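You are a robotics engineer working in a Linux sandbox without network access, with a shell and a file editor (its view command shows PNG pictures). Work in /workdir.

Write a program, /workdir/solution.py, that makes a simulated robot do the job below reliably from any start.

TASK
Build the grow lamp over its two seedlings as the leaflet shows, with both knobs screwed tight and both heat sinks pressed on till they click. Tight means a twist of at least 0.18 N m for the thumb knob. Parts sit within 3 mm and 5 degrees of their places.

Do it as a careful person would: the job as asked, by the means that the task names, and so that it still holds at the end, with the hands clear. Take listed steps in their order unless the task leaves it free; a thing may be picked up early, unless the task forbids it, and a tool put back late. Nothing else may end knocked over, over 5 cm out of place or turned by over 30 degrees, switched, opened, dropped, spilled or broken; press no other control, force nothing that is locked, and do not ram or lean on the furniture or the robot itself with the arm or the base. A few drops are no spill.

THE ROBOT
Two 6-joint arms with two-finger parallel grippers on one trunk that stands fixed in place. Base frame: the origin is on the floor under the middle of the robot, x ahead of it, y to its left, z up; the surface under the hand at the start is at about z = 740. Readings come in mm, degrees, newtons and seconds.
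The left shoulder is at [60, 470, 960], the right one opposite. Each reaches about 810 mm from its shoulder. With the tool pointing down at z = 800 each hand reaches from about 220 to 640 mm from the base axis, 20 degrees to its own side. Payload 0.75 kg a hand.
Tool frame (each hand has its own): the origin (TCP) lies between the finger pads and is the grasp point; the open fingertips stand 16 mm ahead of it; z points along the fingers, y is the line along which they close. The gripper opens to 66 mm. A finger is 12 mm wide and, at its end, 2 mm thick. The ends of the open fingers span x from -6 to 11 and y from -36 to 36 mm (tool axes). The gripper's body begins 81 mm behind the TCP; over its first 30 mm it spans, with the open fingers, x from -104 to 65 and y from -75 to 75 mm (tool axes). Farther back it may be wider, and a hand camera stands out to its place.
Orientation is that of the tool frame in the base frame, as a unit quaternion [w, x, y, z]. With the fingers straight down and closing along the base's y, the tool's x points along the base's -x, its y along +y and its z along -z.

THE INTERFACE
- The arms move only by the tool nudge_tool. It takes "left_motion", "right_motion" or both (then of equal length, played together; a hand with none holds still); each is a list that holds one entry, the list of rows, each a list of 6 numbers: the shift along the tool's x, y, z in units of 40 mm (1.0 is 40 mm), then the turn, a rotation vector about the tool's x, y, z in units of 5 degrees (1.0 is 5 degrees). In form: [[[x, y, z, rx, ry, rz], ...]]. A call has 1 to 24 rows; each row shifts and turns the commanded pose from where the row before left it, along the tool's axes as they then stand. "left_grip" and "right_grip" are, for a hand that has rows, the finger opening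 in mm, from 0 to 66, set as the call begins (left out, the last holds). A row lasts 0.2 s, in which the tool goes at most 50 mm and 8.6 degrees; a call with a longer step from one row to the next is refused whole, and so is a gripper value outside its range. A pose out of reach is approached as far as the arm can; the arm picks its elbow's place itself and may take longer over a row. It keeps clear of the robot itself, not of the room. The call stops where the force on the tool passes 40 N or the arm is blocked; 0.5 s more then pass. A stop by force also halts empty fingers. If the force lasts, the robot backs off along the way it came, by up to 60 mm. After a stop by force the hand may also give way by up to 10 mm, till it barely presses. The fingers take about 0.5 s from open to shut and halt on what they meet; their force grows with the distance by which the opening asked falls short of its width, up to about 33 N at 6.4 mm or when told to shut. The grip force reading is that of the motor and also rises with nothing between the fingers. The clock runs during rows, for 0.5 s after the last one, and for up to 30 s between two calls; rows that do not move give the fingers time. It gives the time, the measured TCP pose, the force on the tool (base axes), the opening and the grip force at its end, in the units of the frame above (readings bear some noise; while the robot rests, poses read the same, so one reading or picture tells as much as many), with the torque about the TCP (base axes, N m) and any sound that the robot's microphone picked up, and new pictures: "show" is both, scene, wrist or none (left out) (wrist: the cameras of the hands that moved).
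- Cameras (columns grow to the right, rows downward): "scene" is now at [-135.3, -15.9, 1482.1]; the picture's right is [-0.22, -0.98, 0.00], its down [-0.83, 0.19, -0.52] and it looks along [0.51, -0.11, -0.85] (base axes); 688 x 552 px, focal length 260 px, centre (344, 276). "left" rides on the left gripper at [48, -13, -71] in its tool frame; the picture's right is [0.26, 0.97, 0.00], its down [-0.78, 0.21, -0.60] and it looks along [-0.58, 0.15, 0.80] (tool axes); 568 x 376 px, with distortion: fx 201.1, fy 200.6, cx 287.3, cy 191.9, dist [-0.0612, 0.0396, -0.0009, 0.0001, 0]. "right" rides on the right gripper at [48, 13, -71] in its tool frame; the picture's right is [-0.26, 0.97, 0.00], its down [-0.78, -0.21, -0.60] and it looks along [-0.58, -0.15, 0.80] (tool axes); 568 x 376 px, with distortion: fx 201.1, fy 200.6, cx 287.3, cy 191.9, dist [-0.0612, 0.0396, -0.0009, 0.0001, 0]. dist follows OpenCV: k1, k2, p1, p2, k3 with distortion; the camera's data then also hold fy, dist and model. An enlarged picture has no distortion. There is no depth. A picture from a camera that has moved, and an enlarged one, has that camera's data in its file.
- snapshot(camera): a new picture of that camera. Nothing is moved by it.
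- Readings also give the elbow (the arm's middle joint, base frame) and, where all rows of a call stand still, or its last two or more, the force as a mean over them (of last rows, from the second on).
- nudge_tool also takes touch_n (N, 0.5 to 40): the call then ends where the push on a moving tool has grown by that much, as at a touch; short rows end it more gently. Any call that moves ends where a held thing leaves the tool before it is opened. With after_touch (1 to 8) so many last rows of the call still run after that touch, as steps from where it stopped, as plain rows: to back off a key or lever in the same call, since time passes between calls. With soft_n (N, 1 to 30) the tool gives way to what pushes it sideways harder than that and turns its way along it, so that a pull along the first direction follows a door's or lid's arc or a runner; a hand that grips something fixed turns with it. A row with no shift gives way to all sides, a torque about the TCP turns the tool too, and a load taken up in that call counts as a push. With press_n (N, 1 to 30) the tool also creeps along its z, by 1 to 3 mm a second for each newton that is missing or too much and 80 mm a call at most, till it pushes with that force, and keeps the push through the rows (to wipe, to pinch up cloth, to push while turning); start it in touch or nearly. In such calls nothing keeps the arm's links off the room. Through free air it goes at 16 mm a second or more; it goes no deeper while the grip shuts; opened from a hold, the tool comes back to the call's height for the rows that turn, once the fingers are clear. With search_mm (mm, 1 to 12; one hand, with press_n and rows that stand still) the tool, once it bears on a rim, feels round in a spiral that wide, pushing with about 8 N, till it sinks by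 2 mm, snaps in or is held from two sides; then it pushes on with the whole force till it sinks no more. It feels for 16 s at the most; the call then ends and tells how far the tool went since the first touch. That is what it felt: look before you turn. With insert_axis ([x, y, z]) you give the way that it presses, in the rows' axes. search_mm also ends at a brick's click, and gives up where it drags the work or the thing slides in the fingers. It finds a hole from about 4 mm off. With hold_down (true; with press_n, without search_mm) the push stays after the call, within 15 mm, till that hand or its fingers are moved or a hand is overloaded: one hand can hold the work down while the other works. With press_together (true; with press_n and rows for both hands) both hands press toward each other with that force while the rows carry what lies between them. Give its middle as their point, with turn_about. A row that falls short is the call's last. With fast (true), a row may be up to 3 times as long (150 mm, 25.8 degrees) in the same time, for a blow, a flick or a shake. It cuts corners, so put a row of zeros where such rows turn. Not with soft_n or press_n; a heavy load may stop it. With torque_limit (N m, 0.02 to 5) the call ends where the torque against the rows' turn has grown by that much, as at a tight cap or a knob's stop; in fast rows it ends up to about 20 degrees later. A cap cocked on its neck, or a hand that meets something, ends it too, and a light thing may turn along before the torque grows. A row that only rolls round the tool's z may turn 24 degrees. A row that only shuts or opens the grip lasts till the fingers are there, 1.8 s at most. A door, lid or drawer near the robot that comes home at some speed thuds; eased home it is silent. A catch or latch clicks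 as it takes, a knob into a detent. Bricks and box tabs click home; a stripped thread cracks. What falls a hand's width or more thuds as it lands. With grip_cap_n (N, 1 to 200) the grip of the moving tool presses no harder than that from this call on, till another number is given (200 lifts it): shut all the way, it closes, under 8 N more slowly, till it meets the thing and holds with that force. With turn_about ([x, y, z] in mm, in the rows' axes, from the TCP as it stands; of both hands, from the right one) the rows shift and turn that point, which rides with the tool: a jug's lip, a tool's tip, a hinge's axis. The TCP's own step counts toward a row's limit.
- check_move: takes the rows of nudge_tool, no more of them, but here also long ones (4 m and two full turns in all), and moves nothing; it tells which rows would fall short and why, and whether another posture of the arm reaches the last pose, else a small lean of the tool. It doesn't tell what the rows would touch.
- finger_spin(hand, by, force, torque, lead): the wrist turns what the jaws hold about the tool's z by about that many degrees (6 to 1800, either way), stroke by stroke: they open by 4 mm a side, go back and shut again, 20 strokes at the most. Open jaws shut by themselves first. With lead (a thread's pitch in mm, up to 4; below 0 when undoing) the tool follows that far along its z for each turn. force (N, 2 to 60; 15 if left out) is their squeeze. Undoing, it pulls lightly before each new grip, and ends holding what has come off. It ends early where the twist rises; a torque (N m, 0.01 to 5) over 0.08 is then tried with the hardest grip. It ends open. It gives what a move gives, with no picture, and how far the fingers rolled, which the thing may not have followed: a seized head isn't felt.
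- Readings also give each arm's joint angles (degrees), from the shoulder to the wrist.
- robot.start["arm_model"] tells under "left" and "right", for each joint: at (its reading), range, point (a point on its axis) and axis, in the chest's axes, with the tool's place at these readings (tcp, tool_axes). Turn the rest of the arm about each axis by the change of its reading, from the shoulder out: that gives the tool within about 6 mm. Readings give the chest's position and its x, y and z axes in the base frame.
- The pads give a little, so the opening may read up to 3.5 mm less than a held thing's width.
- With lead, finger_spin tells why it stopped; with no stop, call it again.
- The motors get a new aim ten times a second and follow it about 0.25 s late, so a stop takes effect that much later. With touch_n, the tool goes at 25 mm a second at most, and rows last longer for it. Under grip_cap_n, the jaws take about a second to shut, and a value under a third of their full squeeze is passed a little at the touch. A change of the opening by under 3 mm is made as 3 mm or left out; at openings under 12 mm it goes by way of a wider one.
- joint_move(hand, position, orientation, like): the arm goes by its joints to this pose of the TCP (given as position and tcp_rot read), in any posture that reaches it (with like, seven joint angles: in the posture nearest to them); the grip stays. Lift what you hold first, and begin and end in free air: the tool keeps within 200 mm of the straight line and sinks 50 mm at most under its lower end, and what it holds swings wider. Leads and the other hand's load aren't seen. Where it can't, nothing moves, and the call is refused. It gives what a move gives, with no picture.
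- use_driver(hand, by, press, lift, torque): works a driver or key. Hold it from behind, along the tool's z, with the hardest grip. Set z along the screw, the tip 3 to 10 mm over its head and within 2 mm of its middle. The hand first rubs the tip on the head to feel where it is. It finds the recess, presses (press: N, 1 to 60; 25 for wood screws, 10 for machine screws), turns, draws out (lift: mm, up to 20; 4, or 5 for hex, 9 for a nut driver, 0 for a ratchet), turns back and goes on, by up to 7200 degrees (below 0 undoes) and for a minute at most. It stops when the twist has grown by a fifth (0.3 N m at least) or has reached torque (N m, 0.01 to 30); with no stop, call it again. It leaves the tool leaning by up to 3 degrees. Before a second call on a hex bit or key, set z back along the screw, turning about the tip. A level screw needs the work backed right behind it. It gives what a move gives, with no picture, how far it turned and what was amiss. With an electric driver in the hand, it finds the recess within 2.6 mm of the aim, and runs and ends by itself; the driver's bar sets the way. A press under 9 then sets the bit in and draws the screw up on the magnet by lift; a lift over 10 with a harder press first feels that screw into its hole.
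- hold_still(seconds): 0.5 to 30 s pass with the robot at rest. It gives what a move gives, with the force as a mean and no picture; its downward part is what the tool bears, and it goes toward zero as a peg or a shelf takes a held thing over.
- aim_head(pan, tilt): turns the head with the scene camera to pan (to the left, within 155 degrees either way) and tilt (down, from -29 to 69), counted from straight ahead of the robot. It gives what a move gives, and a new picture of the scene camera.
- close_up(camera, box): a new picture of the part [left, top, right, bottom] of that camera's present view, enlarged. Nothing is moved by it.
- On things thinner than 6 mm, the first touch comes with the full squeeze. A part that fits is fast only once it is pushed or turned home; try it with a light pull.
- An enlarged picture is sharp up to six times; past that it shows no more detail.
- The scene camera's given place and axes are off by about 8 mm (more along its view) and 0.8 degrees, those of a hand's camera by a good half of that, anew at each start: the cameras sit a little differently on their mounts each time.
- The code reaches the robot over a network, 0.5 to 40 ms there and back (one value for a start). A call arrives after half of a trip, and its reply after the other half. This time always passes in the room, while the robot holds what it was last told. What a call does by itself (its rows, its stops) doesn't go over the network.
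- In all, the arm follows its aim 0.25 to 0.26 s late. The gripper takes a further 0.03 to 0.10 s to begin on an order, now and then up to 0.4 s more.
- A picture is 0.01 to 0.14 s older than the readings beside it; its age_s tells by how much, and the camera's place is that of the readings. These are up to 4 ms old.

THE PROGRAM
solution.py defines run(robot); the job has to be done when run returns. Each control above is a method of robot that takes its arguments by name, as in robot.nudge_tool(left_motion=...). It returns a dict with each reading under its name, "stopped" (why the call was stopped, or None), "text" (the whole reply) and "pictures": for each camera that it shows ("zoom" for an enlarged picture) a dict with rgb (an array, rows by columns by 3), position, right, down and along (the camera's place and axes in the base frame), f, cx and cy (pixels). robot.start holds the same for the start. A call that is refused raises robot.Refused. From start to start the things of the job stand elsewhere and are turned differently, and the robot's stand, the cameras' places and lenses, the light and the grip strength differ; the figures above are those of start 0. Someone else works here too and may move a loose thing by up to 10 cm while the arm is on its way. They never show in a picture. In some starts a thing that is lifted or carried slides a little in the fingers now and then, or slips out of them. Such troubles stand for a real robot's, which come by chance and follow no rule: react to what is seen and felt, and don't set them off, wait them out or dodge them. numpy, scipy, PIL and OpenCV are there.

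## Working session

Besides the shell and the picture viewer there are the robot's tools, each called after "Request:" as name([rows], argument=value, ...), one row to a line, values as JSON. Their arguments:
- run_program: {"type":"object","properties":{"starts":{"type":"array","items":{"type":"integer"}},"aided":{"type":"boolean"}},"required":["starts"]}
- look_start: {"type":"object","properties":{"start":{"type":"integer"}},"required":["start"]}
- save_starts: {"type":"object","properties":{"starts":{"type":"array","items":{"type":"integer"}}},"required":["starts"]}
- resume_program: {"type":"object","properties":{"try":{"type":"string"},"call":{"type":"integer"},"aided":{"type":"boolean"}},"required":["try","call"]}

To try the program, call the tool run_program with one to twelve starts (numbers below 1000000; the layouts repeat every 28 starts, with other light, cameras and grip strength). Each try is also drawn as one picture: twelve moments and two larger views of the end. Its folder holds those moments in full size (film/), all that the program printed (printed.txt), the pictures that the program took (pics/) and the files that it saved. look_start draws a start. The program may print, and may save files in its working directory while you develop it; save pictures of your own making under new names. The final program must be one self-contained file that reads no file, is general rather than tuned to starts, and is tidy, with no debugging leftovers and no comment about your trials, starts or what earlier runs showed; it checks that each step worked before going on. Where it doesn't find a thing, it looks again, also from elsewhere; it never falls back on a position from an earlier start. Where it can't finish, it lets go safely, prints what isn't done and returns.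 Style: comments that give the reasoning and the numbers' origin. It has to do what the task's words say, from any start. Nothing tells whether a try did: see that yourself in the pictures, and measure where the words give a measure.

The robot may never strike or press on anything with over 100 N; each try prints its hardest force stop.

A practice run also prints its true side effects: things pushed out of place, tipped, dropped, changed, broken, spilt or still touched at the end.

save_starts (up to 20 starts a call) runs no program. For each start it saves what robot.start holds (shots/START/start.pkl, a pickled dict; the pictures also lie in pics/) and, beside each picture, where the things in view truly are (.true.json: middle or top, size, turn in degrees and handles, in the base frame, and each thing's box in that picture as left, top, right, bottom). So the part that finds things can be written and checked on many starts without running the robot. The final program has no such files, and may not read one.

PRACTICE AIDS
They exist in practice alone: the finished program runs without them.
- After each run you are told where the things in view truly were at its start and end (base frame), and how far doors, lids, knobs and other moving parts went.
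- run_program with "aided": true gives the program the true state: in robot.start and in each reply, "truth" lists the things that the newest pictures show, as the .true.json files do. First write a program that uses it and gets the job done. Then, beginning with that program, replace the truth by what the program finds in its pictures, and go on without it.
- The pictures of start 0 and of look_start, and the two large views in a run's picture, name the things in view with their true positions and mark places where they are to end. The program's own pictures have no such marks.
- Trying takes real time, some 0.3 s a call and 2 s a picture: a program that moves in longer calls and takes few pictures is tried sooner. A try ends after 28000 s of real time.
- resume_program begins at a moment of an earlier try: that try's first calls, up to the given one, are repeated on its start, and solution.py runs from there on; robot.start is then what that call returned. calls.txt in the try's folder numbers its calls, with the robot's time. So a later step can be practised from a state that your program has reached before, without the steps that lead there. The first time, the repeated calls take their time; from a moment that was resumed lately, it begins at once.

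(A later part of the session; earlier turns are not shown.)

```bash
cd /workdir; cat src/40_rig.py src/45_survey.py
```

```text
# ---------------------------------------------------------------- what stands on the table

CELL, MAP_CORNER, MAP_SIZE = 2.5, np.array([100.0, -800.0]), np.array([360, 640])


def cells_of(points):
    return np.clip((points[..., :2] - MAP_CORNER) / CELL + 0.5, 0, MAP_SIZE - 1).astype(np.int32)


def disc(radius):
    return cv2.getStructuringElement(cv2.MORPH_ELLIPSE, (2 * int(round(radius)) + 1,) * 2)


class Ground:
    """A height map of the clutter and the given things, widened by a small margin and by a large one.

    A plan for later keeps spare mm more of room and of reach, since all will be measured anew by then.
    """

    def __init__(self, clutter, things, spare=0.0):
        self.spare, tops = spare, np.full(MAP_SIZE, TABLE, np.float32)
        hulls = [apply(thing.pose, hull) for thing in things for hull in thing.kind.bulk]
        for hull in sorted(hulls, key=lambda hull: hull[:, 2].max()):
            cv2.fillConvexPoly(tops, cv2.convexHull(cells_of(hull)[:, ::-1].copy()), float(hull[:, 2].max()))
        self.tops = np.maximum(tops, clutter)
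        self.near, self.wide = (cv2.dilate(self.tops, disc(margin / CELL)) for margin in (2.5 + spare, 15))

    def headroom(self, points):
        """The least height of the points above the map, with the small margin and with the large one."""
        x, y = cells_of(points).T
        return (points[:, 2] - self.near[x, y]).min(), (points[:, 2] - self.wide[x, y]).min()


# ---------------------------------------------------------------- the robot as a whole

class Rig:
    """Both arms and the cameras, and what is known of the table."""

    def __init__(self, robot):
        self.robot, self.arms, self.things = robot, [], []
        self.arms = [Arm(self, name) for name in ("right", "left")]
        self.clutter = np.full(MAP_SIZE, TABLE, np.float32)
        self.active, self.snapped, self.doubts = self.arms[0], False, []

    def call(self, name, **arguments):
        reply = getattr(self.robot, name)(**arguments)
        if "left_position" in reply:
            self.snapped |= bool(re.search("snap|click", str(reply.get("heard"))))
            for arm in self.arms:
                arm.read(reply)
                if arm.load:
                    arm.load.pose = arm.tool @ arm.hold
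        return reply

    def all(self, kind):
        return [thing for thing in self.things if thing.kind is kind]

    def loose(self, *kinds):
        return [thing for thing in self.things if thing.kind in kinds and not thing.fitted]

    def ground(self, *without, coming=()):
        without += tuple(arm.load for arm in self.arms)
        things = [thing for thing in self.things if thing not in without] + list(coming)
        return Ground(self.clutter, things, 5 * bool(coming))

    # ------------------------------------------------------------ moving

    def body(self, arm, q, gap, load=True):
        """Points on the hand, its load and the forearm at these joint angles."""
        joints, _, tool = arm.chain(q + arm.zero)
        forearm = np.linspace(joints[3], joints[2], 14)[:, None] + grid((-36, 36), (-36, 36), (-42, -42), pitch=18)
        points = [apply(tool, gripper_points(gap)), forearm.reshape(-1, 3)]
        if load and arm.load:
            points.append(apply(tool @ arm.hold, arm.load.kind.shape.hull[::3]) - arm.load.kind.slide * UP)
        return np.vstack(points)

    def route(self, arm, goal):
        """Joint angles along a way to the goal: up, across as low as is safe, and down."""
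        ground, ends = self.ground(), (arm.tool, goal)

        def aloft(m, height):
            m = raised(m, max(0, height - m[2, 3]))
            x, y, z = m[:3, 3] - HAND * m[:3, 2] - arm.shoulder
            excess = max(0, 1 - np.sqrt(STRETCH ** 2 - z ** 2) / np.hypot(x, y))
            return shifted(m, (-excess * x, -excess * y, 0))

        def climb(m, height):
            """Straight up from m; where the wrist would run out of its range, it stays as it is."""
            path = [arm.angles(m)]
            for z in np.linspace(m[2, 3], height, 9)[1:]:
                q = arm.angles(aloft(m, z))
                path.append(q if arm.slack(arm.true_pose(q)) > -2 else np.r_[q[:3], path[-1][3:]])
            return path

        def headroom(path):
            return np.min([(*ground.headroom(points), points[:, 2].min())
                           for points in (self.body(arm, q, max(arm.gap, arm.opening)) for q in path)], axis=0)

        # Long moves stay above the small loose parts, wherever they may have got to.
        tallest = max([0] + [thing.kind.height for thing in self.loose(POT, SHADE, SINK) if thing is not arm.load])
        floor = TABLE + (max(tallest, 30) + 15) * (norm((goal - ends[0])[:2, 3]) > 70)
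        allowed = min(0, *(headroom([arm.angles(m)])[0] for m in ends)) - 1
        lowest = min(m[2, 3] for m in ends)
        # A way round in front of the lamp is taken only if it saves much height.
        for _, height, detour in sorted((height + 90 * detour, height, detour) for detour in (0, 1)
                                        for height in np.arange(lowest, 1160, 15)):
            up, down = (climb(m, height) for m in ends)
            marks = [up[-1], down[-1]]
            if detour:
                middle = arm.true_pose(np.mean(marks, axis=0))
                marks.insert(1, arm.angles(aloft(shifted(middle, (self.base.at[0] - 160 - middle[0, 3], 0, 0)), height)))
            across = [q for a, b in zip(marks, marks[1:])
                      for q in np.linspace(a, b, int(np.abs((b - a) * (1, 1, 1, .4, .4, .25)).max() / 1.5) + 2)]
            if all(wide > 12 and low > floor for _, wide, low in (headroom([q]) for q in across)) and \
                    headroom(up + down)[0] > allowed and all(arm.slack(arm.true_pose(q)) > -2 for q in marks):
                return up + across + down[::-1]
        raise Trouble(f"the {arm.name} arm finds no free way")

    def travel(self, arm, goal):
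        self.active = arm
        for other in self.arms:
            if other is not arm:
                self.park(other)
        stop = arm.follow(self.route(arm, goal), 35)
        if stop:
            raise Trouble(f"the {arm.name} arm was stopped on its way: {stop}")
        if span_of(arm.tool, goal) > 6:
            arm.line(goal)

    def park(self, arm):
        """Out of the other arm's way and out of the head camera's sight of the parts."""
        spot = tool_pose((250, -arm.sign * 480, 1030))
        if norm(arm.tool[:3, 3] - spot[:3, 3]) > 30:
            arm.follow(self.route(arm, spot), 40)

    # ------------------------------------------------------------ looking with a hand's camera

    def view(self, arm, points, margin=6.0):
        """An enlarged picture of these points and margin mm round them, with the fingers masked."""
        lens = arm.lens
        size = np.array(lens["rgb"].shape[1::-1])
        seen = apply(inv(arm.tool @ arm.mount), points)
        depth = np.maximum(seen[:, 2:], 20)
        low, high = (np.clip((lens["cx"], lens["cy"]) + lens["f"] * (seen[:, :2] + sign * margin) / depth, 0, size)
                     for sign in (-1, 1))
        low, high = low.min(0), high.max(0)
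        half = size / 2 * max(1 / 6, *((high - low) / size))
        middle = np.clip((low + high) / 2, half, size - half)
        picture = self.call("close_up", camera=arm.name, box=[*map(float, middle - half), *map(float, middle + half)])
        picture = picture["pictures"]["zoom"]
        # The joints creep a little after a move, so their angles are taken from the picture's own data.
        q = arm.solve(camera_pose(picture) @ inv(arm.nominal_mount))
        view = self.masked(View(picture, arm.true_pose(q) @ arm.mount), arm, arm.true_pose(q))
        view.q = q
        return view

    def masked(self, view, arm, tool):
        view.tool = tool
        for side in (-1, 1):
            sections = apply(tool, finger_sections(arm.gap, side))
            for pair in zip(sections, sections[1:]):
                view.block(np.vstack(pair))
        return view

    def others(self, thing):
        """The things that may stand in the way of a look at this one."""
        return [(other.kind.shape, other.pose) for other in self.things
                if other is not thing and norm((other.at - thing.at)[:2]) < 260]

    # ------------------------------------------------------------ calibration

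    def vantages(self, arm, target, count, distances):
        """Poses that see the target well, in postures as unlike each other as the room allows."""
        ground, found = self.ground(), []
        towards = np.degrees(np.arctan2(*(target - arm.shoulder)[1::-1]))
        for heading, lean, roll, distance in itertools.product(range(-80, 81, 20), (-10, 5, 20, 35), (-45, 0, 45),
                                                               distances):
            m = tool_pose(target, towards + heading, lean) @ pose(by=(0, 0, roll)) @ pose((-10, 0, -distance))
            if arm.slack(m) > 3 and ground.headroom(self.body(arm, arm.angles(m), 66))[1] > 55:
                found.append(arm.angles(m))
        if not found:
            return []
        found = np.array(found)
        scaled = found / (found.std(0) + 1)
        chosen = [norm(scaled - scaled.mean(0), axis=1).argmin()]
        while len(chosen) < count:
            chosen.append(norm(scaled[:, None] - scaled[chosen], axis=2).min(1).argmax())
        order = chosen[:1] + sorted(chosen[1:], key=lambda i: found[i, 5])
        return [arm.true_pose(found[i]) for i in order]

    def calibrate(self, base):
        """Find the joints' zero errors and the cameras' true mounts from several looks at the base."""
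        sights, first = {}, base.pose
        # Expected errors: the joints, the cameras (from the task's text), and the base as the head saw it.
        spread = np.array(([1, 1, 1, 2, 2, 2] + [3, 3, 3, .35, .35, .35]) * 2 + [20, 20, 2])
        x = np.zeros(27)

        def misfit(trial):
            for arm, own in zip(self.arms, trial[:24].reshape(2, 12)):
                arm.zero, arm.mount = own[:6], pose(own[6:9], own[9:]) @ arm.nominal_mount
            base.pose = first @ upright((*trial[24:26], 0), trial[26])
            misses = [trial / spread]
            for (arm, view), (_, seen, whiten) in sights.items():
                drift = inv(arm.true_pose(view.q) @ arm.mount @ seen) @ base.pose
                misses.append(whiten @ np.r_[drift[:3, 3], turn_of(drift[:3, :3])])
            return np.concatenate(misses)

        def measure(arm, view, doubt):
            view.camera = arm.true_pose(view.q) @ arm.mount
            _, m = view.search(BASE.shape, base.pose, np.array((1, 1, .4, 0, 0, .2)) * doubt, self.others(base))
            m, share, cover = fit([view], BASE.shape, m, (20, 20, 20, 4, 4, 4), (7, 5, 3, 2, 1.3, 1)[2 * (doubt < 5):],
                                  self.others(base))
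            if share > max(0.55, sights.get((arm, view), [0])[0] - 0.02):
                # The arm model itself is good to about 0.4 mm and 0.15 degrees.
                whiten = inv(np.linalg.cholesky(cover + np.diag([.16] * 3 + [.02] * 3)))
                sights[arm, view] = share, inv(view.camera) @ m, whiten
                x[:] = least_squares(misfit, x, x_scale=spread, loss="soft_l1", f_scale=2, max_nfev=12).x
                misfit(x)

        for arm in self.arms:
            views = []
            for m in self.vantages(arm, base.at + 15 * UP, 7, (150, 210)):
                self.travel(arm, m)
                doubt = (55, 15, 8)[min(sum(seer is arm for seer, _ in sights), 2)]
                views.append(self.view(arm, apply(base.pose, BASE.shape.hull), doubt))
                measure(arm, views[-1], doubt)
            # The first views were matched from a poor guess and may have caught on wrong edges.
            for view in views + views:
                measure(arm, view, 3)
            if sum(seer is arm for seer, _ in sights) < 4:
                raise Trouble(f"the {arm.name} hand's camera can't make out the base")


# ---------------------------------------------------------------- finding the parts

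STOCK = {BASE: 1, SAUCER: 1, BAR: 1, HOLDER: 1, POST: 2, POT: 2, SINK: 2, MODULE: 2, SHADE: 2, KNOB: 2}
# Colours against the table's own, which cancels the light and the camera's cast: the logarithms of
# brightness, of red over green and of blue over green, then the scatter of each (measured in close-ups).
TONES = {WHITE: (.28, -.07, .12, .2, .04, .05), GREEN: (-.75, -.58, -.28, .35, .2, .12),
         CLAY: (-.75, .43, -.15, .35, .11, .11), WOOD: (-.65, .24, -.27, .35, .08, .11),
         BLACK: (-1.35, -.07, .14, .4, .1, .12), PINK: (-.15, .49, .33, .35, .13, .22),
         BLUE: (-1.05, -.52, .66, .45, .2, .22)}
MAP_POINTS = np.dstack([*(MAP_CORNER[:, None, None] + CELL * np.indices(MAP_SIZE)), np.full(MAP_SIZE, TABLE)])


class Outlook:
    """A wide view of the table, sorted by colour."""

    def __init__(self, view):
        self.view = view
        logs = np.log(cv2.GaussianBlur(view.rgb.astype(np.float32), (0, 0), 1) + 8)
        # Most of the work area is bare, so its median is the table's colour.
        uv = view.pixels(grid((300, 700), (-400, 400), (TABLE, TABLE), pitch=6))
        x, y = uv[view.open_at(uv)].astype(int).T
        logs -= np.median(logs[y, x], axis=0)
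        self.tone = np.dstack([logs.mean(2), logs[..., 0] - logs[..., 1], logs[..., 2] - logs[..., 1]])
        # Shadows darken the table but hardly tint it.
        self.bare = (norm(self.tone[..., 1:], axis=2) < 0.07) & (self.tone[..., 0] > -0.7)
        lit = self.flat(self.bare & (self.tone[..., 0] > -0.4), 0) > 0.5
        lit = cv2.morphologyEx(lit.astype(np.uint8), cv2.MORPH_OPEN, disc(6))
        self.table = cv2.fillConvexPoly(0 * lit, cv2.convexHull(cv2.findNonZero(lit)), 1) > 0 if lit.any() else lit > 0

    def likeness(self, hue):
        tone = np.array(TONES[hue], np.float32)
        return np.exp(-0.25 * (((self.tone - tone[:3]) / tone[3:]) ** 2).sum(2) ** 2 / 3)

    def flat(self, picture, height):
        """The picture laid out on the map's cells, as if all that it shows were this high over the table."""
        uv = self.view.pixels(MAP_POINTS + height * UP).astype(np.float32)
        return cv2.remap(picture.astype(np.float32), uv, None, cv2.INTER_LINEAR)

    def cover(self, things, margin=0.0):
        """Which pixels these things take up, with margin mm round them."""
        mask = np.zeros(self.bare.shape, np.uint8)
        for thing in things:
            for hull in thing.kind.bulk:
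                corners = cv2.convexHull(np.clip(self.view.pixels(apply(thing.pose, hull)), -2e4, 2e4).astype(np.int32))
                cv2.fillConvexPoly(mask, corners, 1)
                cv2.polylines(mask, [corners], True, 1, int(2 * margin * self.view.scale(thing.at)) + 1)
        return mask > 0

    def shows_gone(self, thing):
        """Whether there is bare table where the thing should be. The steel posts mirror the table."""
        if thing.kind is POST or not self.view.open_at(self.view.pixels(thing.at[None]))[0]:
            return False
        return self.bare[self.cover([thing])].mean() > 0.6

    def guesses(self, kind, likeness):
        """The poses at which the kind's footprint is best filled by its colour, with little of that round it."""
        flat = self.flat(likeness, 0.4 * kind.shape.high[2])
        half, scores = int(kind.radius / CELL) + 10, []
        yaws = range(0, 180, 10) if kind.radius > 40 else [0]
        for yaw in yaws:
            corners = np.round(apply(upright((0, 0, 0), yaw), kind.shape.hull)[:, 1::-1] / CELL + half)
            stamp = cv2.fillConvexPoly(np.zeros((2 * half + 1,) * 2, np.float32), cv2.convexHull(corners.astype(np.int32)), 1)
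            ring = cv2.dilate(stamp, disc(9)) - cv2.dilate(stamp, disc(4))
            scores.append(cv2.filter2D(flat, -1, stamp / stamp.sum() - 0.7 * ring / ring.sum()))
        score, best = np.max(scores, axis=0) * self.table, np.argmax(scores, axis=0)
        least = max(0.06, 0.3 * score.max())
        for _ in range(6):
            cell = np.unravel_index(score.argmax(), score.shape)
            if score[cell] > least:
                yield upright(MAP_POINTS[cell], yaws[best[cell]])
            score[norm(MAP_POINTS - MAP_POINTS[cell], axis=2) < 10 + 0.7 * kind.radius] = 0

    def find_post(self, known):
        """A further post, by its edges alone: in a slot of its holder, or else anywhere on the bare table."""
        others, taken = [(thing.kind.shape, thing.pose) for thing in known], Ground(TABLE, known).near > TABLE
        for holder in (thing for thing in known if thing.kind is HOLDER):
            for m in (holder.pose @ pose((0, y, 10)) for y in (-33, 33)):
                if all(norm(thing.at - m[:3, 3]) > 20 for thing in known):
                    m, share, _ = locate([self.view], POST.shape, m, (5, 5, 0, 0, 0, 0), (3, 3, .1, .1, .1, 1), others)
                    if share > 0.55:
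                        return Thing(POST, m)
            for spot in known[0].at + grid((-150, 150), (-300, 300), (0, 0), pitch=100):
                m, share, _ = locate([self.view], POST.shape, pose(spot), (55, 55, 0, 0, 0, 45), (5, 5, .1, .1, .1, 5),
                                     others)
                if share > 0.75 and not taken[tuple(cells_of(m[:3, 3]))]:
                    return Thing(POST, m)
        return None

    def find(self, kind, known, depth=0.1):
        """The best match for a further part of this kind that stands within depth mm of the table, or None."""
        if kind is POST:
            return self.find_post(known)
        view, others = self.view, [(thing.kind.shape, thing.pose) for thing in known]
        free = ~self.cover(known, 3) & (view.blocked == 0)
        likeness, best = self.likeness(kind.shape.solids[0].hue) * free, (0.0, None)
        for m in self.guesses(kind, likeness):
            if any(thing.kind is BASE and abs(m[1, 3] - thing.at[1]) > 480 for thing in known):
                continue  # that far to the side lie the parts of other jobs
            spin = 10 if kind.radius > 40 else kind.symmetry / 2
            reach = 10 + 0.15 * kind.height
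            m, share, _ = locate([view], kind.shape, m, (reach, reach, 0, 0, 0, spin),
                                 (5 + depth, 5 + depth, depth, .1, .1, 5 if spin else .01), others)
            inside = self.cover([Thing(kind, m)]) & free
            fill = likeness[inside].sum() / (inside.sum() + 20)
            # The posts hide a good part of their holder's outline.
            if share > SEEN + (-0.05 if kind is HOLDER else 0.1) and fill > kind.fill and share + fill > best[0]:
                best = share + fill, Thing(kind, m)
            if best[0] > 0.7 + kind.fill and share > 0.7:
                break
        return best[1]

    def clutter(self, known, base):
        """Heights of all else on the table: as tall as it can be, going by its outline in this one view."""
        odd = cv2.morphologyEx((~self.bare & ~self.cover(known, 6)).astype(np.uint8), cv2.MORPH_OPEN, disc(4))
        odd = cv2.morphologyEx(odd, cv2.MORPH_CLOSE, disc(4))
        taken, tops = self.table.copy(), np.full(MAP_SIZE, TABLE, np.float32)
        for height in range(0, 220, 10):
            taken &= self.flat(odd, height) > 0.5
            tops += 10 * taken
        tops = cv2.morphologyEx(tops, cv2.MORPH_CLOSE, disc(5))
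        # Only the leaflets behind the work are tall, and they lean back by 30 degrees; what stands beside it
        # (a tank of 100 mm at most) merely seems so where its outline runs into theirs.
        face = TABLE + np.maximum(2 * CELL * np.cumsum(tops > TABLE, axis=0, dtype=np.float32), 55)
        return np.minimum(tops, np.where(MAP_POINTS[..., 0] > base.at[0] + 150, face, TABLE + 120))


class Surveyor(Rig):
    """Keeps track of where the parts stand."""

    head_error = np.eye(4)

    def overview(self, pan=0):
        """The head camera's view of the work area, pieced together from six pictures enlarged four times."""
        for arm in self.arms:
            self.park(arm)
        wide = self.call("aim_head", pan=pan, tilt=48)["pictures"]["scene"]
        h, w = (length / 4 for length in wide["rgb"].shape[:2])
        tiles = [[self.call("close_up", camera="scene", box=[w * x, h * y, w * (x + 1), h * (y + 1)])["pictures"]["zoom"]
                  for x in (0.5, 1.5, 2.5)] for y in (1, 2)]
        whole = dict(tiles[0][0], rgb=np.vstack([np.hstack([tile["rgb"] for tile in row]) for row in tiles]))
        return Outlook(View(whole, self.head_error @ camera_pose(whole)))

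    def missing(self):
        return [kind for kind, count in STOCK.items() if len(self.all(kind)) < count]

    def take_stock(self, outlook):
        """Drop the loose things that have left their spots, and look for those that are missing."""
        held = [arm.load for arm in self.arms]
        self.things = [thing for thing in self.things if thing.fitted or thing in held or not outlook.shows_gone(thing)]
        for kind in self.missing():
            while kind in self.missing() and (thing := outlook.find(kind, self.things)):
                self.things.append(thing)

    def search(self, near):
        """Look for the missing parts from above with the hands' cameras, beginning near that point."""
        x, y, _ = self.base.at
        targets = grid((x - 110, x + 130), (y - 270, y + 270), (TABLE, TABLE), pitch=270)
        for target in sorted(targets, key=lambda target: norm(target - near)):
            for arm in sorted(self.arms, key=lambda arm: norm(arm.shoulder - target)):
                for m in self.vantages(arm, target, 1, (260, 320)) if self.missing() else ():
                    self.travel(arm, m)
                    self.take_stock(Outlook(self.view(arm, target + grid((-150, 150), (-170, 170), (0, 0), pitch=170))))

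    def survey(self, near):
        """Find the lamp and the loose parts anew."""
        head = self.overview()
        m, share, _ = locate([head.view], BASE.shape, self.base.pose, (110, 110, 0, 0, 0, 30), (5, 5, .1, .1, .1, 5),
                             [(thing.kind.shape, thing.pose) for thing in self.things if thing is not self.base])
        if share > SEEN + 0.1 and span_of(self.base.pose, m) > 12:
            self.move_lamp(self.base.pose, m)
        self.take_stock(head)
        self.search(near)

    def forget(self, thing):
        """Drop a part that is not where it was. A post may have been moved together with its holder."""
        mates = self.loose(POST, HOLDER) if thing.kind is POST else []
        self.things = [other for other in self.things
                       if other is not thing and not (other in mates and norm(other.at - thing.at) < 80)]

    def move_lamp(self, before, after):
        """One built-in part was found to have moved, so all the others have moved with it."""
        for thing in self.things:
            if thing.fitted:
                thing.pose = standing(after) @ inv(standing(before)) @ thing.pose

    def align_head(self, view, seen):
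        """Take the likeliest error of the head's camera that makes the base, where it stands, look as it was seen."""
        error = (8, 8, 16, .8, .8, .8)  # from the task's text
        seen = fit([view], BASE.shape, seen, error, (4, 3, 2, 2), prior=self.base.pose,
                   frame=inv(self.base.pose) @ view.camera)[0]
        self.head_error = self.base.pose @ inv(seen)

    def prepare(self):
        """Find the base, calibrate the hands' cameras and the head's on it, then find all the rest."""
        for pan in (0, 6, -6):
            first = self.overview(pan)
            if base := first.find(BASE, [], 30):
                break
        else:
            raise Trouble("the base is not seen")
        seen, self.base, base.fitted = base.pose, base, True
        base.pose = upright((*base.at[:2], TABLE), yaw_of(seen))
        self.things = [base]
        self.take_stock(first)
        # Till the cameras are calibrated, everything may stand 30 mm from where it seems to.
        self.clutter = first.clutter(self.things, base)
        self.clutter = cv2.dilate(self.ground().tops, disc(30 / CELL))
        self.calibrate(base)
        self.align_head(first.view, seen)
        self.things, head = [base], self.overview()
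        self.take_stock(head)
        self.table, self.clutter = head.table, head.clutter(self.things, base)
        self.search((base.at[0] + 150, base.at[1] + 280, TABLE))  # the posts hide what stands behind them
        self.clutter = head.clutter(self.things, base)
```

```bash
cd /workdir; cat src/50_plan.py src/55_handling.py
```

```text
# ---------------------------------------------------------------- planning grips

LEANS = range(0, 55, 5)  # beyond 50 degrees the hand's camera meets the table
SMALL = (POST, POT, KNOB, SHADE, MODULE, SINK)


class Place:
    """Where a part goes: a point in the frame of the thing that carries it (none: a spot on the table).

    depth is how far the part travels from first meeting its carrier till it is seated, and over how much
    higher it must be to come in sideways. It is turned like its carrier, or like the thing given as guide.
    """

    def __init__(self, carrier, at, depth=0.0, over=0.0, yaw=0.0, guide=None):
        self.carrier, self.at, self.depth, self.yaw = carrier, np.array(at, float), depth, yaw
        self.clear, self.guide, self.marks = depth + over, guide or carrier, [carrier] if carrier else []

    @property
    def pose(self):
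        if not self.carrier:
            return upright(self.at, self.yaw)
        return upright(apply(self.carrier.pose, self.at), yaw_of(self.guide.pose))

    def focus(self, mark):
        """The point of that mark that matters for this place."""
        return raised(self.pose, self.depth)[:3, 3]


class Studs(Place):
    """The bar's place, given by the tips of the two studs."""

    def __init__(self, posts):
        super().__init__(posts[0], (0, 0, 0), POST_TOP - SHOULDER)
        self.marks = posts

    @property
    def pose(self):
        a, b = (self.focus(post) for post in self.marks)
        way = (a - b) / norm(a - b)
        # The camera looks along the bar, and its error along its sight grows with the square of the distance.
        middle = np.average([a - STUD * way, b + STUD * way], 0, [post.seen_from ** -4 for post in self.marks])
        return upright(middle - self.depth * UP, np.degrees(np.arctan2(way[1], way[0])))

    def focus(self, mark):
        return apply(mark.pose, (0, 0, POST_TOP))


def cheapest(options):
    """The option with the least first entry, or one that costs infinitely much."""
    return min(options, key=lambda option: option[0], default=(np.inf,))


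def in_way(points, thing, margin=9.0):
    """Whether any of the points comes within that margin of a small part."""
    near = norm(points[:, :2] - thing.at[:2], axis=1) < thing.kind.radius + margin
    return (points[near, 2] < thing.at[2] + thing.kind.height + 3).any()


class Planner(Surveyor):
    """Chooses arm and grip for each move of a part. Costs are in rough units of risk."""

    def strain(self, arm, tool, gap, ground, rise):
        """The cost of having the hand at this pose and rising from it; infinite if that can't be done."""
        slack = arm.slack(tool)
        if min(slack, arm.slack(raised(tool, rise))) < ground.spare / 2:
            return np.inf
        q = arm.angles(tool)
        near, wide = ground.headroom(self.body(arm, q, gap, load=False))
        return 2 * (wide < 0) + max(0, 1 - slack / 12) + abs(q[5]) / 120 + abs(q[3]) / 40 if near > 0 else np.inf

    def grips(self, arm, kind, m, ground, rise=0, headings=None):
        """The cost of each grip (heading, lean, offset) that is possible on a part at m."""
        costs = {grip: grip[1] / 15 + grip[2] / 25
                 + self.strain(arm, standing(m) @ kind.grip(*grip), kind.opening, ground, max(rise, kind.hover))
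                 for grip in itertools.product(headings or kind.headings, LEANS, kind.offsets)}
        return {grip: cost for grip, cost in costs.items() if cost < np.inf}

    def best_grip(self, kind, m, ground):
        """The best grip of either arm on a part at m: cost, arm, grip."""
        return cheapest((cost, arm, grip) for arm in self.arms for grip, cost in self.grips(arm, kind, m, ground).items())

    def strokes(self, arm, knob, place):
        """The grips on a knob at its place that can be turned clockwise by 45 degrees or more: cost, grip, how far."""
        m = place.pose
        costs = self.grips(arm, KNOB, m, self.ground(knob), place.clear + 20)
        for (heading, lean, offset), cost in costs.items():
            roll, span = arm.angles(m @ KNOB.grip(heading, lean))[5], 0
            while span < 270 and ((heading - span - 15) % 360, lean, offset) in costs:
                roll, before = arm.angles(m @ KNOB.grip(heading - span - 15, lean))[5], roll
                if abs(roll - before) > 90:
                    break
                span += 15
            if span >= 45:
                yield cost + lean / 8, (heading, lean, offset), span

    def endings(self, arm, thing, place):
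        """The cost of each grip with which the thing can be put in that place."""
        if thing.kind is KNOB:
            return {grip: cost for cost, grip, _ in self.strokes(arm, thing, place)}
        return self.grips(arm, thing.kind, place.pose, self.ground(thing), place.clear + 20)

    @staticmethod
    def pair(kind, first, second):
        """The cheapest two grips that are the same on the part, up to its symmetry: cost, first, second."""
        best = {}
        for grip in sorted(second, key=second.get, reverse=True):
            best[grip[0] % kind.symmetry if kind.keyed else 0, *grip[1:]] = grip
        pairs = [(grip, best.get((grip[0] % kind.symmetry if kind.keyed else 0, *grip[1:]))) for grip in first]
        return min([(first[a] + second[b], a, b) for a, b in pairs if b], default=(np.inf, None, None))

    def lamp(self):
        """Stand-ins for the tall parts of the finished lamp: pots and posts, then what the posts carry."""
        top = PLATE + SHOULDER
        parts = ((POT, HOLE, PLATE + 2.5), (POST, STUD, PLATE), (BAR, 0, top), (KNOB, STUD, top + BAR_TOP),
                 (SINK, HOLE, top + 25))
        return [Thing(kind, self.base.pose @ pose((side * x, 0, z))) for kind, x, z in parts for side in (-1, 1)]

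    def spots(self, thing, taboo=np.zeros((0, 3))):
        """Bare spots for a part to wait on, clear of the taboo points; the middle, which both arms reach, first."""
        bare = self.table & (self.ground(thing).tops < TABLE + 1)
        bare[tuple(cells_of(taboo[taboo[:, 2] < TABLE + thing.kind.height + 15]).T)] = False
        points = grid((220, 560), (-380, 380), pitch=20)
        room = CELL * ndimage.distance_transform_edt(bare)[tuple(cells_of(points).T)] - thing.kind.radius
        found = []
        for i in np.argsort(np.abs(points[:, 1]) + points[:, 0] - 4 * np.minimum(room, 35)):
            if room[i] > 15 and all(norm(points[i] - other) > 45 for other in found):
                found.append(points[i])
        return [(*point, TABLE) for point in found[:10]]

    def layovers(self, thing, starts, spots):
        """The ways to set the thing down on these spots: cost, arm, grip, spot, grip there; and the grips there."""
        kind, ground = thing.kind, self.ground(thing)
        for spot in spots:
            there = {arm: self.grips(arm, kind, pose(spot), ground, headings=range(0, 360, 15)) for arm in self.arms}
            for yaw in range(0, kind.symmetry if kind.keyed else 1, 15):
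                turned = {arm: {((heading - yaw) % 360, *rest): cost for (heading, *rest), cost in there[arm].items()
                                if (heading - yaw) % 360 in kind.headings} for arm in self.arms}
                for arm in starts:
                    cost, a, b = self.pair(kind, starts[arm], turned[arm])
                    yield (cost, arm, a, Place(None, spot, yaw=yaw), b), turned

    def plan(self, thing, place):
        """The cheapest next move of the thing towards its place: cost, arm, grip, where to, grip there."""
        kind, ground = thing.kind, self.ground(thing)
        starts = {arm: self.grips(arm, kind, thing.pose, ground) for arm in self.arms}
        ends = {arm: self.endings(arm, thing, place) for arm in self.arms}
        moves = [(cost, arm, a, place, b) for arm in self.arms for cost, a, b in [self.pair(kind, starts[arm], ends[arm])]]
        # Setting a part down on the way costs time and is one more chance for a slip.
        least = 6 + sum(min([np.inf] + [c for costs in side.values() for c in costs.values()]) for side in (starts, ends))
        if kind in SMALL and cheapest(moves)[0] > least + 2:
            for (cost, *move), there in self.layovers(thing, starts, self.spots(thing)):
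                moves.append((cost + 6 + min(self.pair(kind, there[arm], ends[arm])[0] for arm in self.arms), *move))
        return cheapest(moves)

    def plan_aside(self, thing, starts, taboo=np.zeros((0, 3))):
        """The cheapest move of the thing to a spot from which it can be taken even when the lamp stands."""
        spots, later = self.spots(thing, taboo), self.ground(thing, coming=self.lamp())
        ease = {spot: self.best_grip(thing.kind, pose(spot), later)[0] for spot in spots}
        return cheapest((cost + ease[tuple(spot.at)], arm, a, spot, b)
                        for (cost, arm, a, spot, b), _ in self.layovers(thing, starts, spots))

    def drags(self, bar, ground):
        """Ways to pull the bar along with shut fingers in a big hole: cost, arm, tool poses, end pose, swept points."""
        rim = BAR.shape.solids[0].hull[::4]
        for arm, side in itertools.product(self.arms, (-1, 1)):
            hole = (side * HOLE, 0, 0)
            over = pose(apply(bar.pose, hole) + 2.5 * UP)
            hooks = sorted(((lean / 15 + self.strain(arm, over @ BAR.grip(heading, lean), 0, ground, BAR.hover), heading, lean)
                            for heading in range(0, 360, 15) for lean in LEANS))[:3]
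            for (cost, heading, lean), way in itertools.product(hooks, np.radians(range(0, 360, 20))):
                step = 10 * np.array([np.cos(way), np.sin(way), 0])
                # The fingers cross the hole's play, about one step, before they bear on its wall.
                m, tools, swept = bar.pose, [shifted(over @ BAR.grip(heading, lean), i * step) for i in (0, 1)], []
                while cost < np.inf and len(tools) < 16 and step @ (arm.shoulder - m[:3, 3]) > 0:
                    # A rod that rubs on the table turns as if it had a radius of gyration of a third of its length.
                    spin = np.cross(m[:3, :3] @ hole, step)[2] / (HOLE ** 2 + 88 ** 2)
                    m = shifted(swivel(apply(m, hole), np.degrees(spin)) @ m, step)
                    tools = tools + [shifted(tools[-1], step)]
                    if ground.headroom(apply(m, rim) + 2 * UP)[0] < 0 or self.strain(arm, tools[-1], 0, ground, BAR.hover) > 9:
                        break
                    swept = swept + [apply(m, rim), self.body(arm, arm.angles(tools[-1]), 0)]
                    if len(tools) % 2:
                        yield cost + len(tools) / 10, arm, tools, m, np.vstack(swept)

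    def plan_room(self, thing, coming=(), gone=()):
        """How to get at a thing that no grip reaches: cost, parts to set aside, points to keep clear, drag.

        coming will stand there by the time that it is taken, and gone will be gone.
        """
        kind, movable = thing.kind, [other for other in self.loose(*SMALL) if other is not thing]
        then, options = self.ground(thing, *movable, coming=coming), []
        drags = self.drags(thing, self.ground(thing, *movable)) if kind is BAR and thing.at[2] < TABLE + 10 else ()
        for effort, puller, tools, m, swept in [(0, None, None, thing.pose, np.zeros((0, 3))), *drags]:
            crossed = {other for other in movable if in_way(swept, other)}
            for arm in [puller] if puller else self.arms:
                for grip, cost in self.grips(arm, kind, m, then).items():
                    body = self.body(arm, arm.angles(standing(m) @ kind.grip(*grip)), kind.opening)
                    aside = crossed | {other for other in movable if other not in gone and in_way(body, other)}
                    if aside or puller:
                        options.append((effort + cost + 3 * len(aside), aside, np.vstack([swept, body]),
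                                        puller and (puller, tools)))
        return cheapest(options)


# ---------------------------------------------------------------- picking and placing

class Handler(Planner):
    """Picks parts up and puts them in their places, looking before and after each contact."""

    def sight(self, arm, thing, sink=3.0, tilt=0.7):
        """Measure a part with the hand's camera; tells whether it stands about where it was thought to."""
        kind = thing.kind
        reach, spin = (8, 8) if thing.measured else (14, 12 if kind.radius > 40 else 90)
        spin = min(90 if kind is KNOB else spin, kind.symmetry / 2)
        view = self.view(arm, apply(thing.pose, kind.shape.hull), reach + 3)
        m, share, _ = locate([view], kind.shape, thing.pose, (reach, reach, sink, 0, 0, spin),
                             (5, 5, sink / 2, tilt, tilt, 5 if spin else 0.01), self.others(thing))
        if share > SEEN:
            thing.pose, thing.measured = m, True
        return share > SEEN

    def sight_load(self, arm):
        """Measure how the load lies in the fingers; it may have slid or swung between the pads."""
        thing, kind = arm.load, arm.load.kind
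        hull = apply(thing.pose, kind.shape.hull)
        view = self.view(arm, np.vstack([hull, hull - (kind.slide + 5) * UP]), 5)
        held, pads = view.tool @ arm.hold, upright(apply(view.tool, (0, 0, 9)), yaw_of(view.tool))
        spin = 12 if kind in (KNOB, SINK) else 0  # these two may turn as the fingers shut
        # The fingers' gap shows that it is there, so a poorer match will do against a background of its colour.
        best = 0.7 * SEEN
        for swing in (0, -8, 8, -16, 16, -24, 24):
            for slide in (0, *np.arange(5, kind.slide + 11, 6), -5):
                m = pads @ pose(by=(0, swing, 0)) @ inv(pads) @ raised(held, -slide)
                found, share, _ = locate([view], kind.shape, m, (3.5, 2.5, 3.5, 0, 4, spin),
                                         (3, 2, 3, 1, 5, 3 if kind.symmetry else .01), frame=inv(m) @ pads)
                if share > best:
                    arm.hold, best = inv(view.tool) @ found, share + 0.04
                if best > 0.84:
                    break
            if best > 0.6 and swing >= 0:
                break
        thing.pose = arm.tool @ arm.hold

    def sight_mark(self, arm, place, mark, kind, earlier=()):
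        """Measure the place with the camera that measures the part, so that their errors cancel.

        Earlier views from elsewhere are fitted along with this one. Gives the view if the mark was seen.
        """
        hull, focus, found = apply(mark.pose, mark.kind.shape.hull), place.focus(mark), []
        frame = inv(mark.pose) @ upright(focus, yaw_of(mark.pose))
        for reach, spin in ((4, 2 * (mark.kind is BAR)), (12, 5 * mark.kind.keyed)):
            view = self.view(arm, hull[norm(hull - focus, axis=1) < kind.surround], reach + 1)
            freedom = (3, 3, 1.5, .4, .4, 1 + spin if mark.kind.symmetry else .01)
            m, share, _ = locate([view], mark.kind.shape, mark.pose, (reach, reach, 2, 0, 0, spin), freedom,
                                 self.others(mark), frame)
            found.append((share, m, view))
            if share > SEEN + 0.1:
                break
        share, m, view = max(found, key=lambda match: match[0])
        if share < SEEN:
            return None
        if earlier:
            m = fit([view, *earlier], mark.kind.shape, m, freedom, others=self.others(mark), frame=frame)[0]
        if norm((m - mark.pose)[:2, 3]) > 6:
            self.move_lamp(mark.pose, m)
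        mark.pose, mark.seen_from = m, norm(view.camera[:3, 3] - focus)
        return view

    def approach(self, arm, thing, tool):
        """Go over the thing and measure it. One that is not there is searched for, and False is given."""
        self.travel(arm, raised(tool, thing.kind.hover))
        if self.sight(arm, thing):
            return True
        self.forget(thing)
        self.survey(thing.at)
        return False

    def reach_down(self, arm, kind, tool):
        """From over a part down to its grip."""
        arm.glide(raised(tool, kind.hover - 6), side=1.2, spin=1.5)
        arm.line(raised(tool, 4), 10)
        if arm.tool[2, 3] > tool[2, 3] + 10:
            raise Trouble(f"the fingers met something over the {kind.name}")
        arm.line(tool)
        if abs(arm.tool[2, 3] - tool[2, 3]) > 1.5:
            arm.line(tool)  # now with the aim put right

    def shut(self, arm, kind, force):
        gap = arm.grip(0, force, 4)
        if not kind.width - 4.5 < gap < kind.width + 2:
            raise Trouble(f"the fingers shut to {gap} mm on the {kind.name}")

    def pick(self, arm, thing, grip):
        """Take the thing with that grip. Gives False, with nothing touched, if it stands otherwise than planned."""
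        kind, planned, guessed = thing.kind, thing.pose, not thing.measured
        arm.opening = kind.opening
        if not self.approach(arm, thing, standing(planned) @ kind.grip(*grip)):
            return False
        turned = wrap(yaw_of(thing.pose) - yaw_of(planned))
        if kind.keyed and abs(turned) > 6:
            return False
        tool = standing(thing.pose) @ kind.grip(grip[0] - turned * (not kind.keyed), *grip[1:])
        # The head's camera places things only to some millimetres, which is too coarse for a narrow squeeze.
        for other in self.loose(*SMALL):
            if not other.measured and in_way(apply(tool, gripper_points(kind.opening)), other, 15):
                guessed |= self.sight(arm, other)
        if guessed and self.strain(arm, tool, kind.opening, self.ground(thing), kind.hover) == np.inf:
            return False
        self.reach_down(arm, kind, tool)
        self.shut(arm, kind, kind.force)
        # The fingers centre the part between them.
        arm.load, arm.hold, arm.source = thing, inv(arm.tool) @ thing.pose, (thing.pose, grip)
        arm.hold[1, 3] -= apply(arm.hold, inv(thing.pose)[:3] @ np.append(tool[:3, 3], 1))[1]
        arm.line(raised(arm.tool, 30), 10, 0)
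        return True

    def let_go(self, arm, kind):
        """Ease off, open, and rise clear of the part."""
        arm.relax()
        arm.load = None
        arm.grip(kind.opening, rows=2)
        arm.line(raised(arm.tool, kind.hover), 12)

    def peeks(self, arm, place, mark, tool):
        """Three unlike poses near the place from which the camera sees that mark past the load, the best first."""
        ground, thing, clear = self.ground(), arm.load, place.clear + arm.load.kind.slide
        level, focus = upright(tool[:3, 3], yaw_of(tool)), place.focus(mark)
        found = [(-np.inf, raised(tool, clear + 20))]
        # The bar hides its far stud till the hand goes towards that or swings the bar aside.
        far = apply(inv(level), focus)[0] * (thing.kind is BAR)
        for ahead, aside, above, swing in itertools.product(np.arange(min(far, 0) - 25, max(far, 0) + 26, 25),
                                                            (-50, -25, 0, 25, 50), (20, 35),
                                                            (0, -30, 30) if abs(far) > 70 else (0,)):
            m = shifted(swivel(tool[:3, 3], swing) @ tool, level[:3, :3] @ (ahead, aside, clear + above))
            if arm.slack(m) < 0 or ground.headroom(self.body(arm, arm.angles(m), arm.gap))[0] < 8:
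                continue
            view = self.masked(View(arm.lens, m @ arm.mount), arm, m)
            edges = view.outline(mark.kind.shape, mark.pose, [(thing.kind.shape, m @ arm.hold)])[0]
            seen = edges.weight[norm(apply(mark.pose, edges.at) - focus, axis=1) < thing.kind.surround].sum()
            found.append((np.log(1 + seen * view.scale(focus)) - norm([ahead, aside, above, 3 * swing]) / 250, m))
        chosen = []
        for _, m in sorted(found, key=lambda option: -option[0]):
            if all(span_of(m, other) > 45 for other in chosen):
                chosen.append(m)
        return chosen[:3]

    def sight_place(self, arm, place, tool, looks):
        """Measure the load, and each mark of its place from that many sides; the nearest mark comes last."""
        views = []
        for mark in sorted(place.marks, key=lambda mark: -norm(place.focus(mark) - tool[:3, 3])):
            views = []
            for m in self.peeks(arm, place, mark, tool):
                if len(views) < looks:
                    self.travel(arm, m)
                    self.sight_load(arm)
                    views += filter(None, [self.sight_mark(arm, place, mark, arm.load.kind, views)])
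        if not views:
            raise Trouble(f"the place for the {arm.load.kind.name} is not seen")

    def put(self, arm, place, grip):
        """Bring the load into its place, with that grip's heading; it is still held afterwards."""
        kind = arm.load.kind
        # The load's turn at its place follows from how it lies in the fingers.
        turned = wrap(grip[0] + 180 - yaw_of(arm.tool) + yaw_of(arm.load.pose))
        turned = np.round(turned / kind.symmetry) * kind.symmetry if kind.keyed and place.carrier else turned

        def seated():
            return place.pose @ upright((0, 0, 0), turned) @ inv(arm.hold)

        if not place.carrier:
            self.travel(arm, raised(seated(), 20 + kind.slide))
            self.sight_load(arm)
            arm.line(raised(seated(), 12))
            self.lower(arm, place, seated(), 12)
            return
        for attempt in range(4):
            # One look leaves the distance in doubt, so there are two if it wasn't enough.
            self.sight_place(arm, place, seated(), 2 if attempt else 1)
            if self.feel_in(arm, place, seated, attempt):
                return
        raise Trouble(f"the {kind.name} does not go in")

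    def feel_in(self, arm, place, seated, attempt):
        """Try the spot that was measured, then a spiral round it; tells whether the load went in."""
        kind, least, enough = arm.load.kind, -np.inf, place.depth / 2
        if kind.thread:
            # A knob slides on by only 3 mm, too little to tell by sight alone. So its height on top of the stud
            # is felt first: off its bore, along the line of the pads, which keep it from tipping.
            top = self.tap(arm, place, seated() @ pose((0, 6 * (-1) ** attempt, 0)))
            least, enough = kind.thread / 2, kind.thread + np.clip(top - kind.thread - 1.6, 0, 2.4)
            self.back_off(arm, place, top)
        for i, radius in enumerate((0, 1.0, 1.3, 1.6, 1.9, 2.2)):
            angle, tool = 2.4 * (7 * attempt + i), seated()  # the golden angle spreads the tries evenly
            twist = 0.5 * radius * kind.per_mm * np.sin(1.7 * angle) * (kind not in SMALL)
            aside = radius * np.array([np.cos(angle), np.sin(angle), 0])
            height = self.tap(arm, place, shifted(swivel(tool[:3, 3], twist) @ tool, aside))
            if least < height < enough:
                return True
            self.back_off(arm, place, height)
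        return False

    def back_off(self, arm, place, height):
        arm.line(raised(arm.tool, max(place.depth + 12 - height, 12)), 8, 0)
        self.sight_load(arm)

    def lower(self, arm, place, tool, level):
        """From that level over the tool's pose, lower the load till it is held up; gives its height over its seat."""
        seat = (tool @ arm.hold)[2, 3]
        height = arm.load.at[2] - seat
        while level > -9:
            # The arm presses with 2 N for each mm that it stays behind, so steps are short near the rim and the seat.
            before, step = height, 7 if 8 < height < place.depth - 4 else 4
            level -= step
            arm.line(raised(tool, level), 3, 0)
            height = arm.load.at[2] - seat
            if height > level + 2.5 and (height > before - step / 3 or height < 1.5 or arm.push > 22):
                break
        return height

    def tap(self, arm, place, tool):
        """Bring the load straight down on its place once; gives how high over its seat it then is."""
        load, level = arm.load, place.depth + 4
        if norm((arm.tool - tool)[:2, 3]) > 8:
            arm.line(raised(tool, max(place.clear + 18, (arm.true_pose(arm.plan) - tool)[2, 3] - 10)))
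            arm.line(raised(tool, level + 10))
        arm.glide(raised(tool, level), arm.hold[:3, 3], 0.6, 0.5 * load.kind.per_mm)
        height = self.lower(arm, place, tool, level)
        # The bar swings between the pads if only one end finds its stud, and a knob's slide in them would mislead.
        if load.kind is KNOB or load.kind is BAR and height < place.depth - 4:
            self.sight_load(arm)
            ends = np.outer((-1, 1), (STUD * (load.kind is BAR), 0, 0))
            height = apply(load.pose, ends)[:, 2].max() - place.pose[2, 3]
        return height

    def sits(self, arm, thing, place):
        """Whether the part that was just let go is seen seated in its place."""
        # It is sought as it was last held, and then upright at the height of its seat.
        for thing.pose in (thing.pose, upright((*thing.at[:2], place.pose[2, 3]), yaw_of(thing.pose))):
            if self.sight(arm, thing, sink=6, tilt=3):
                break
        else:
            self.forget(thing)
            raise Trouble(f"the {thing.kind.name} is not seen where it was put")
        # A part that looks amiss gets a second chance, with its place measured from this very pose.
        for again in (False, True):
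            for mark in place.marks * again:
                self.sight_mark(arm, place, mark, thing.kind)
            miss = inv(place.pose) @ thing.pose
            askew = abs(wrap(yaw_of(miss), thing.kind.symmetry)) if thing.kind.keyed and place.carrier else 0
            if norm(miss[:2, 3]) < 4 and miss[2, 3] < 3 and max(tilt_of(miss), askew) < 3.5:
                return True
        return False
```

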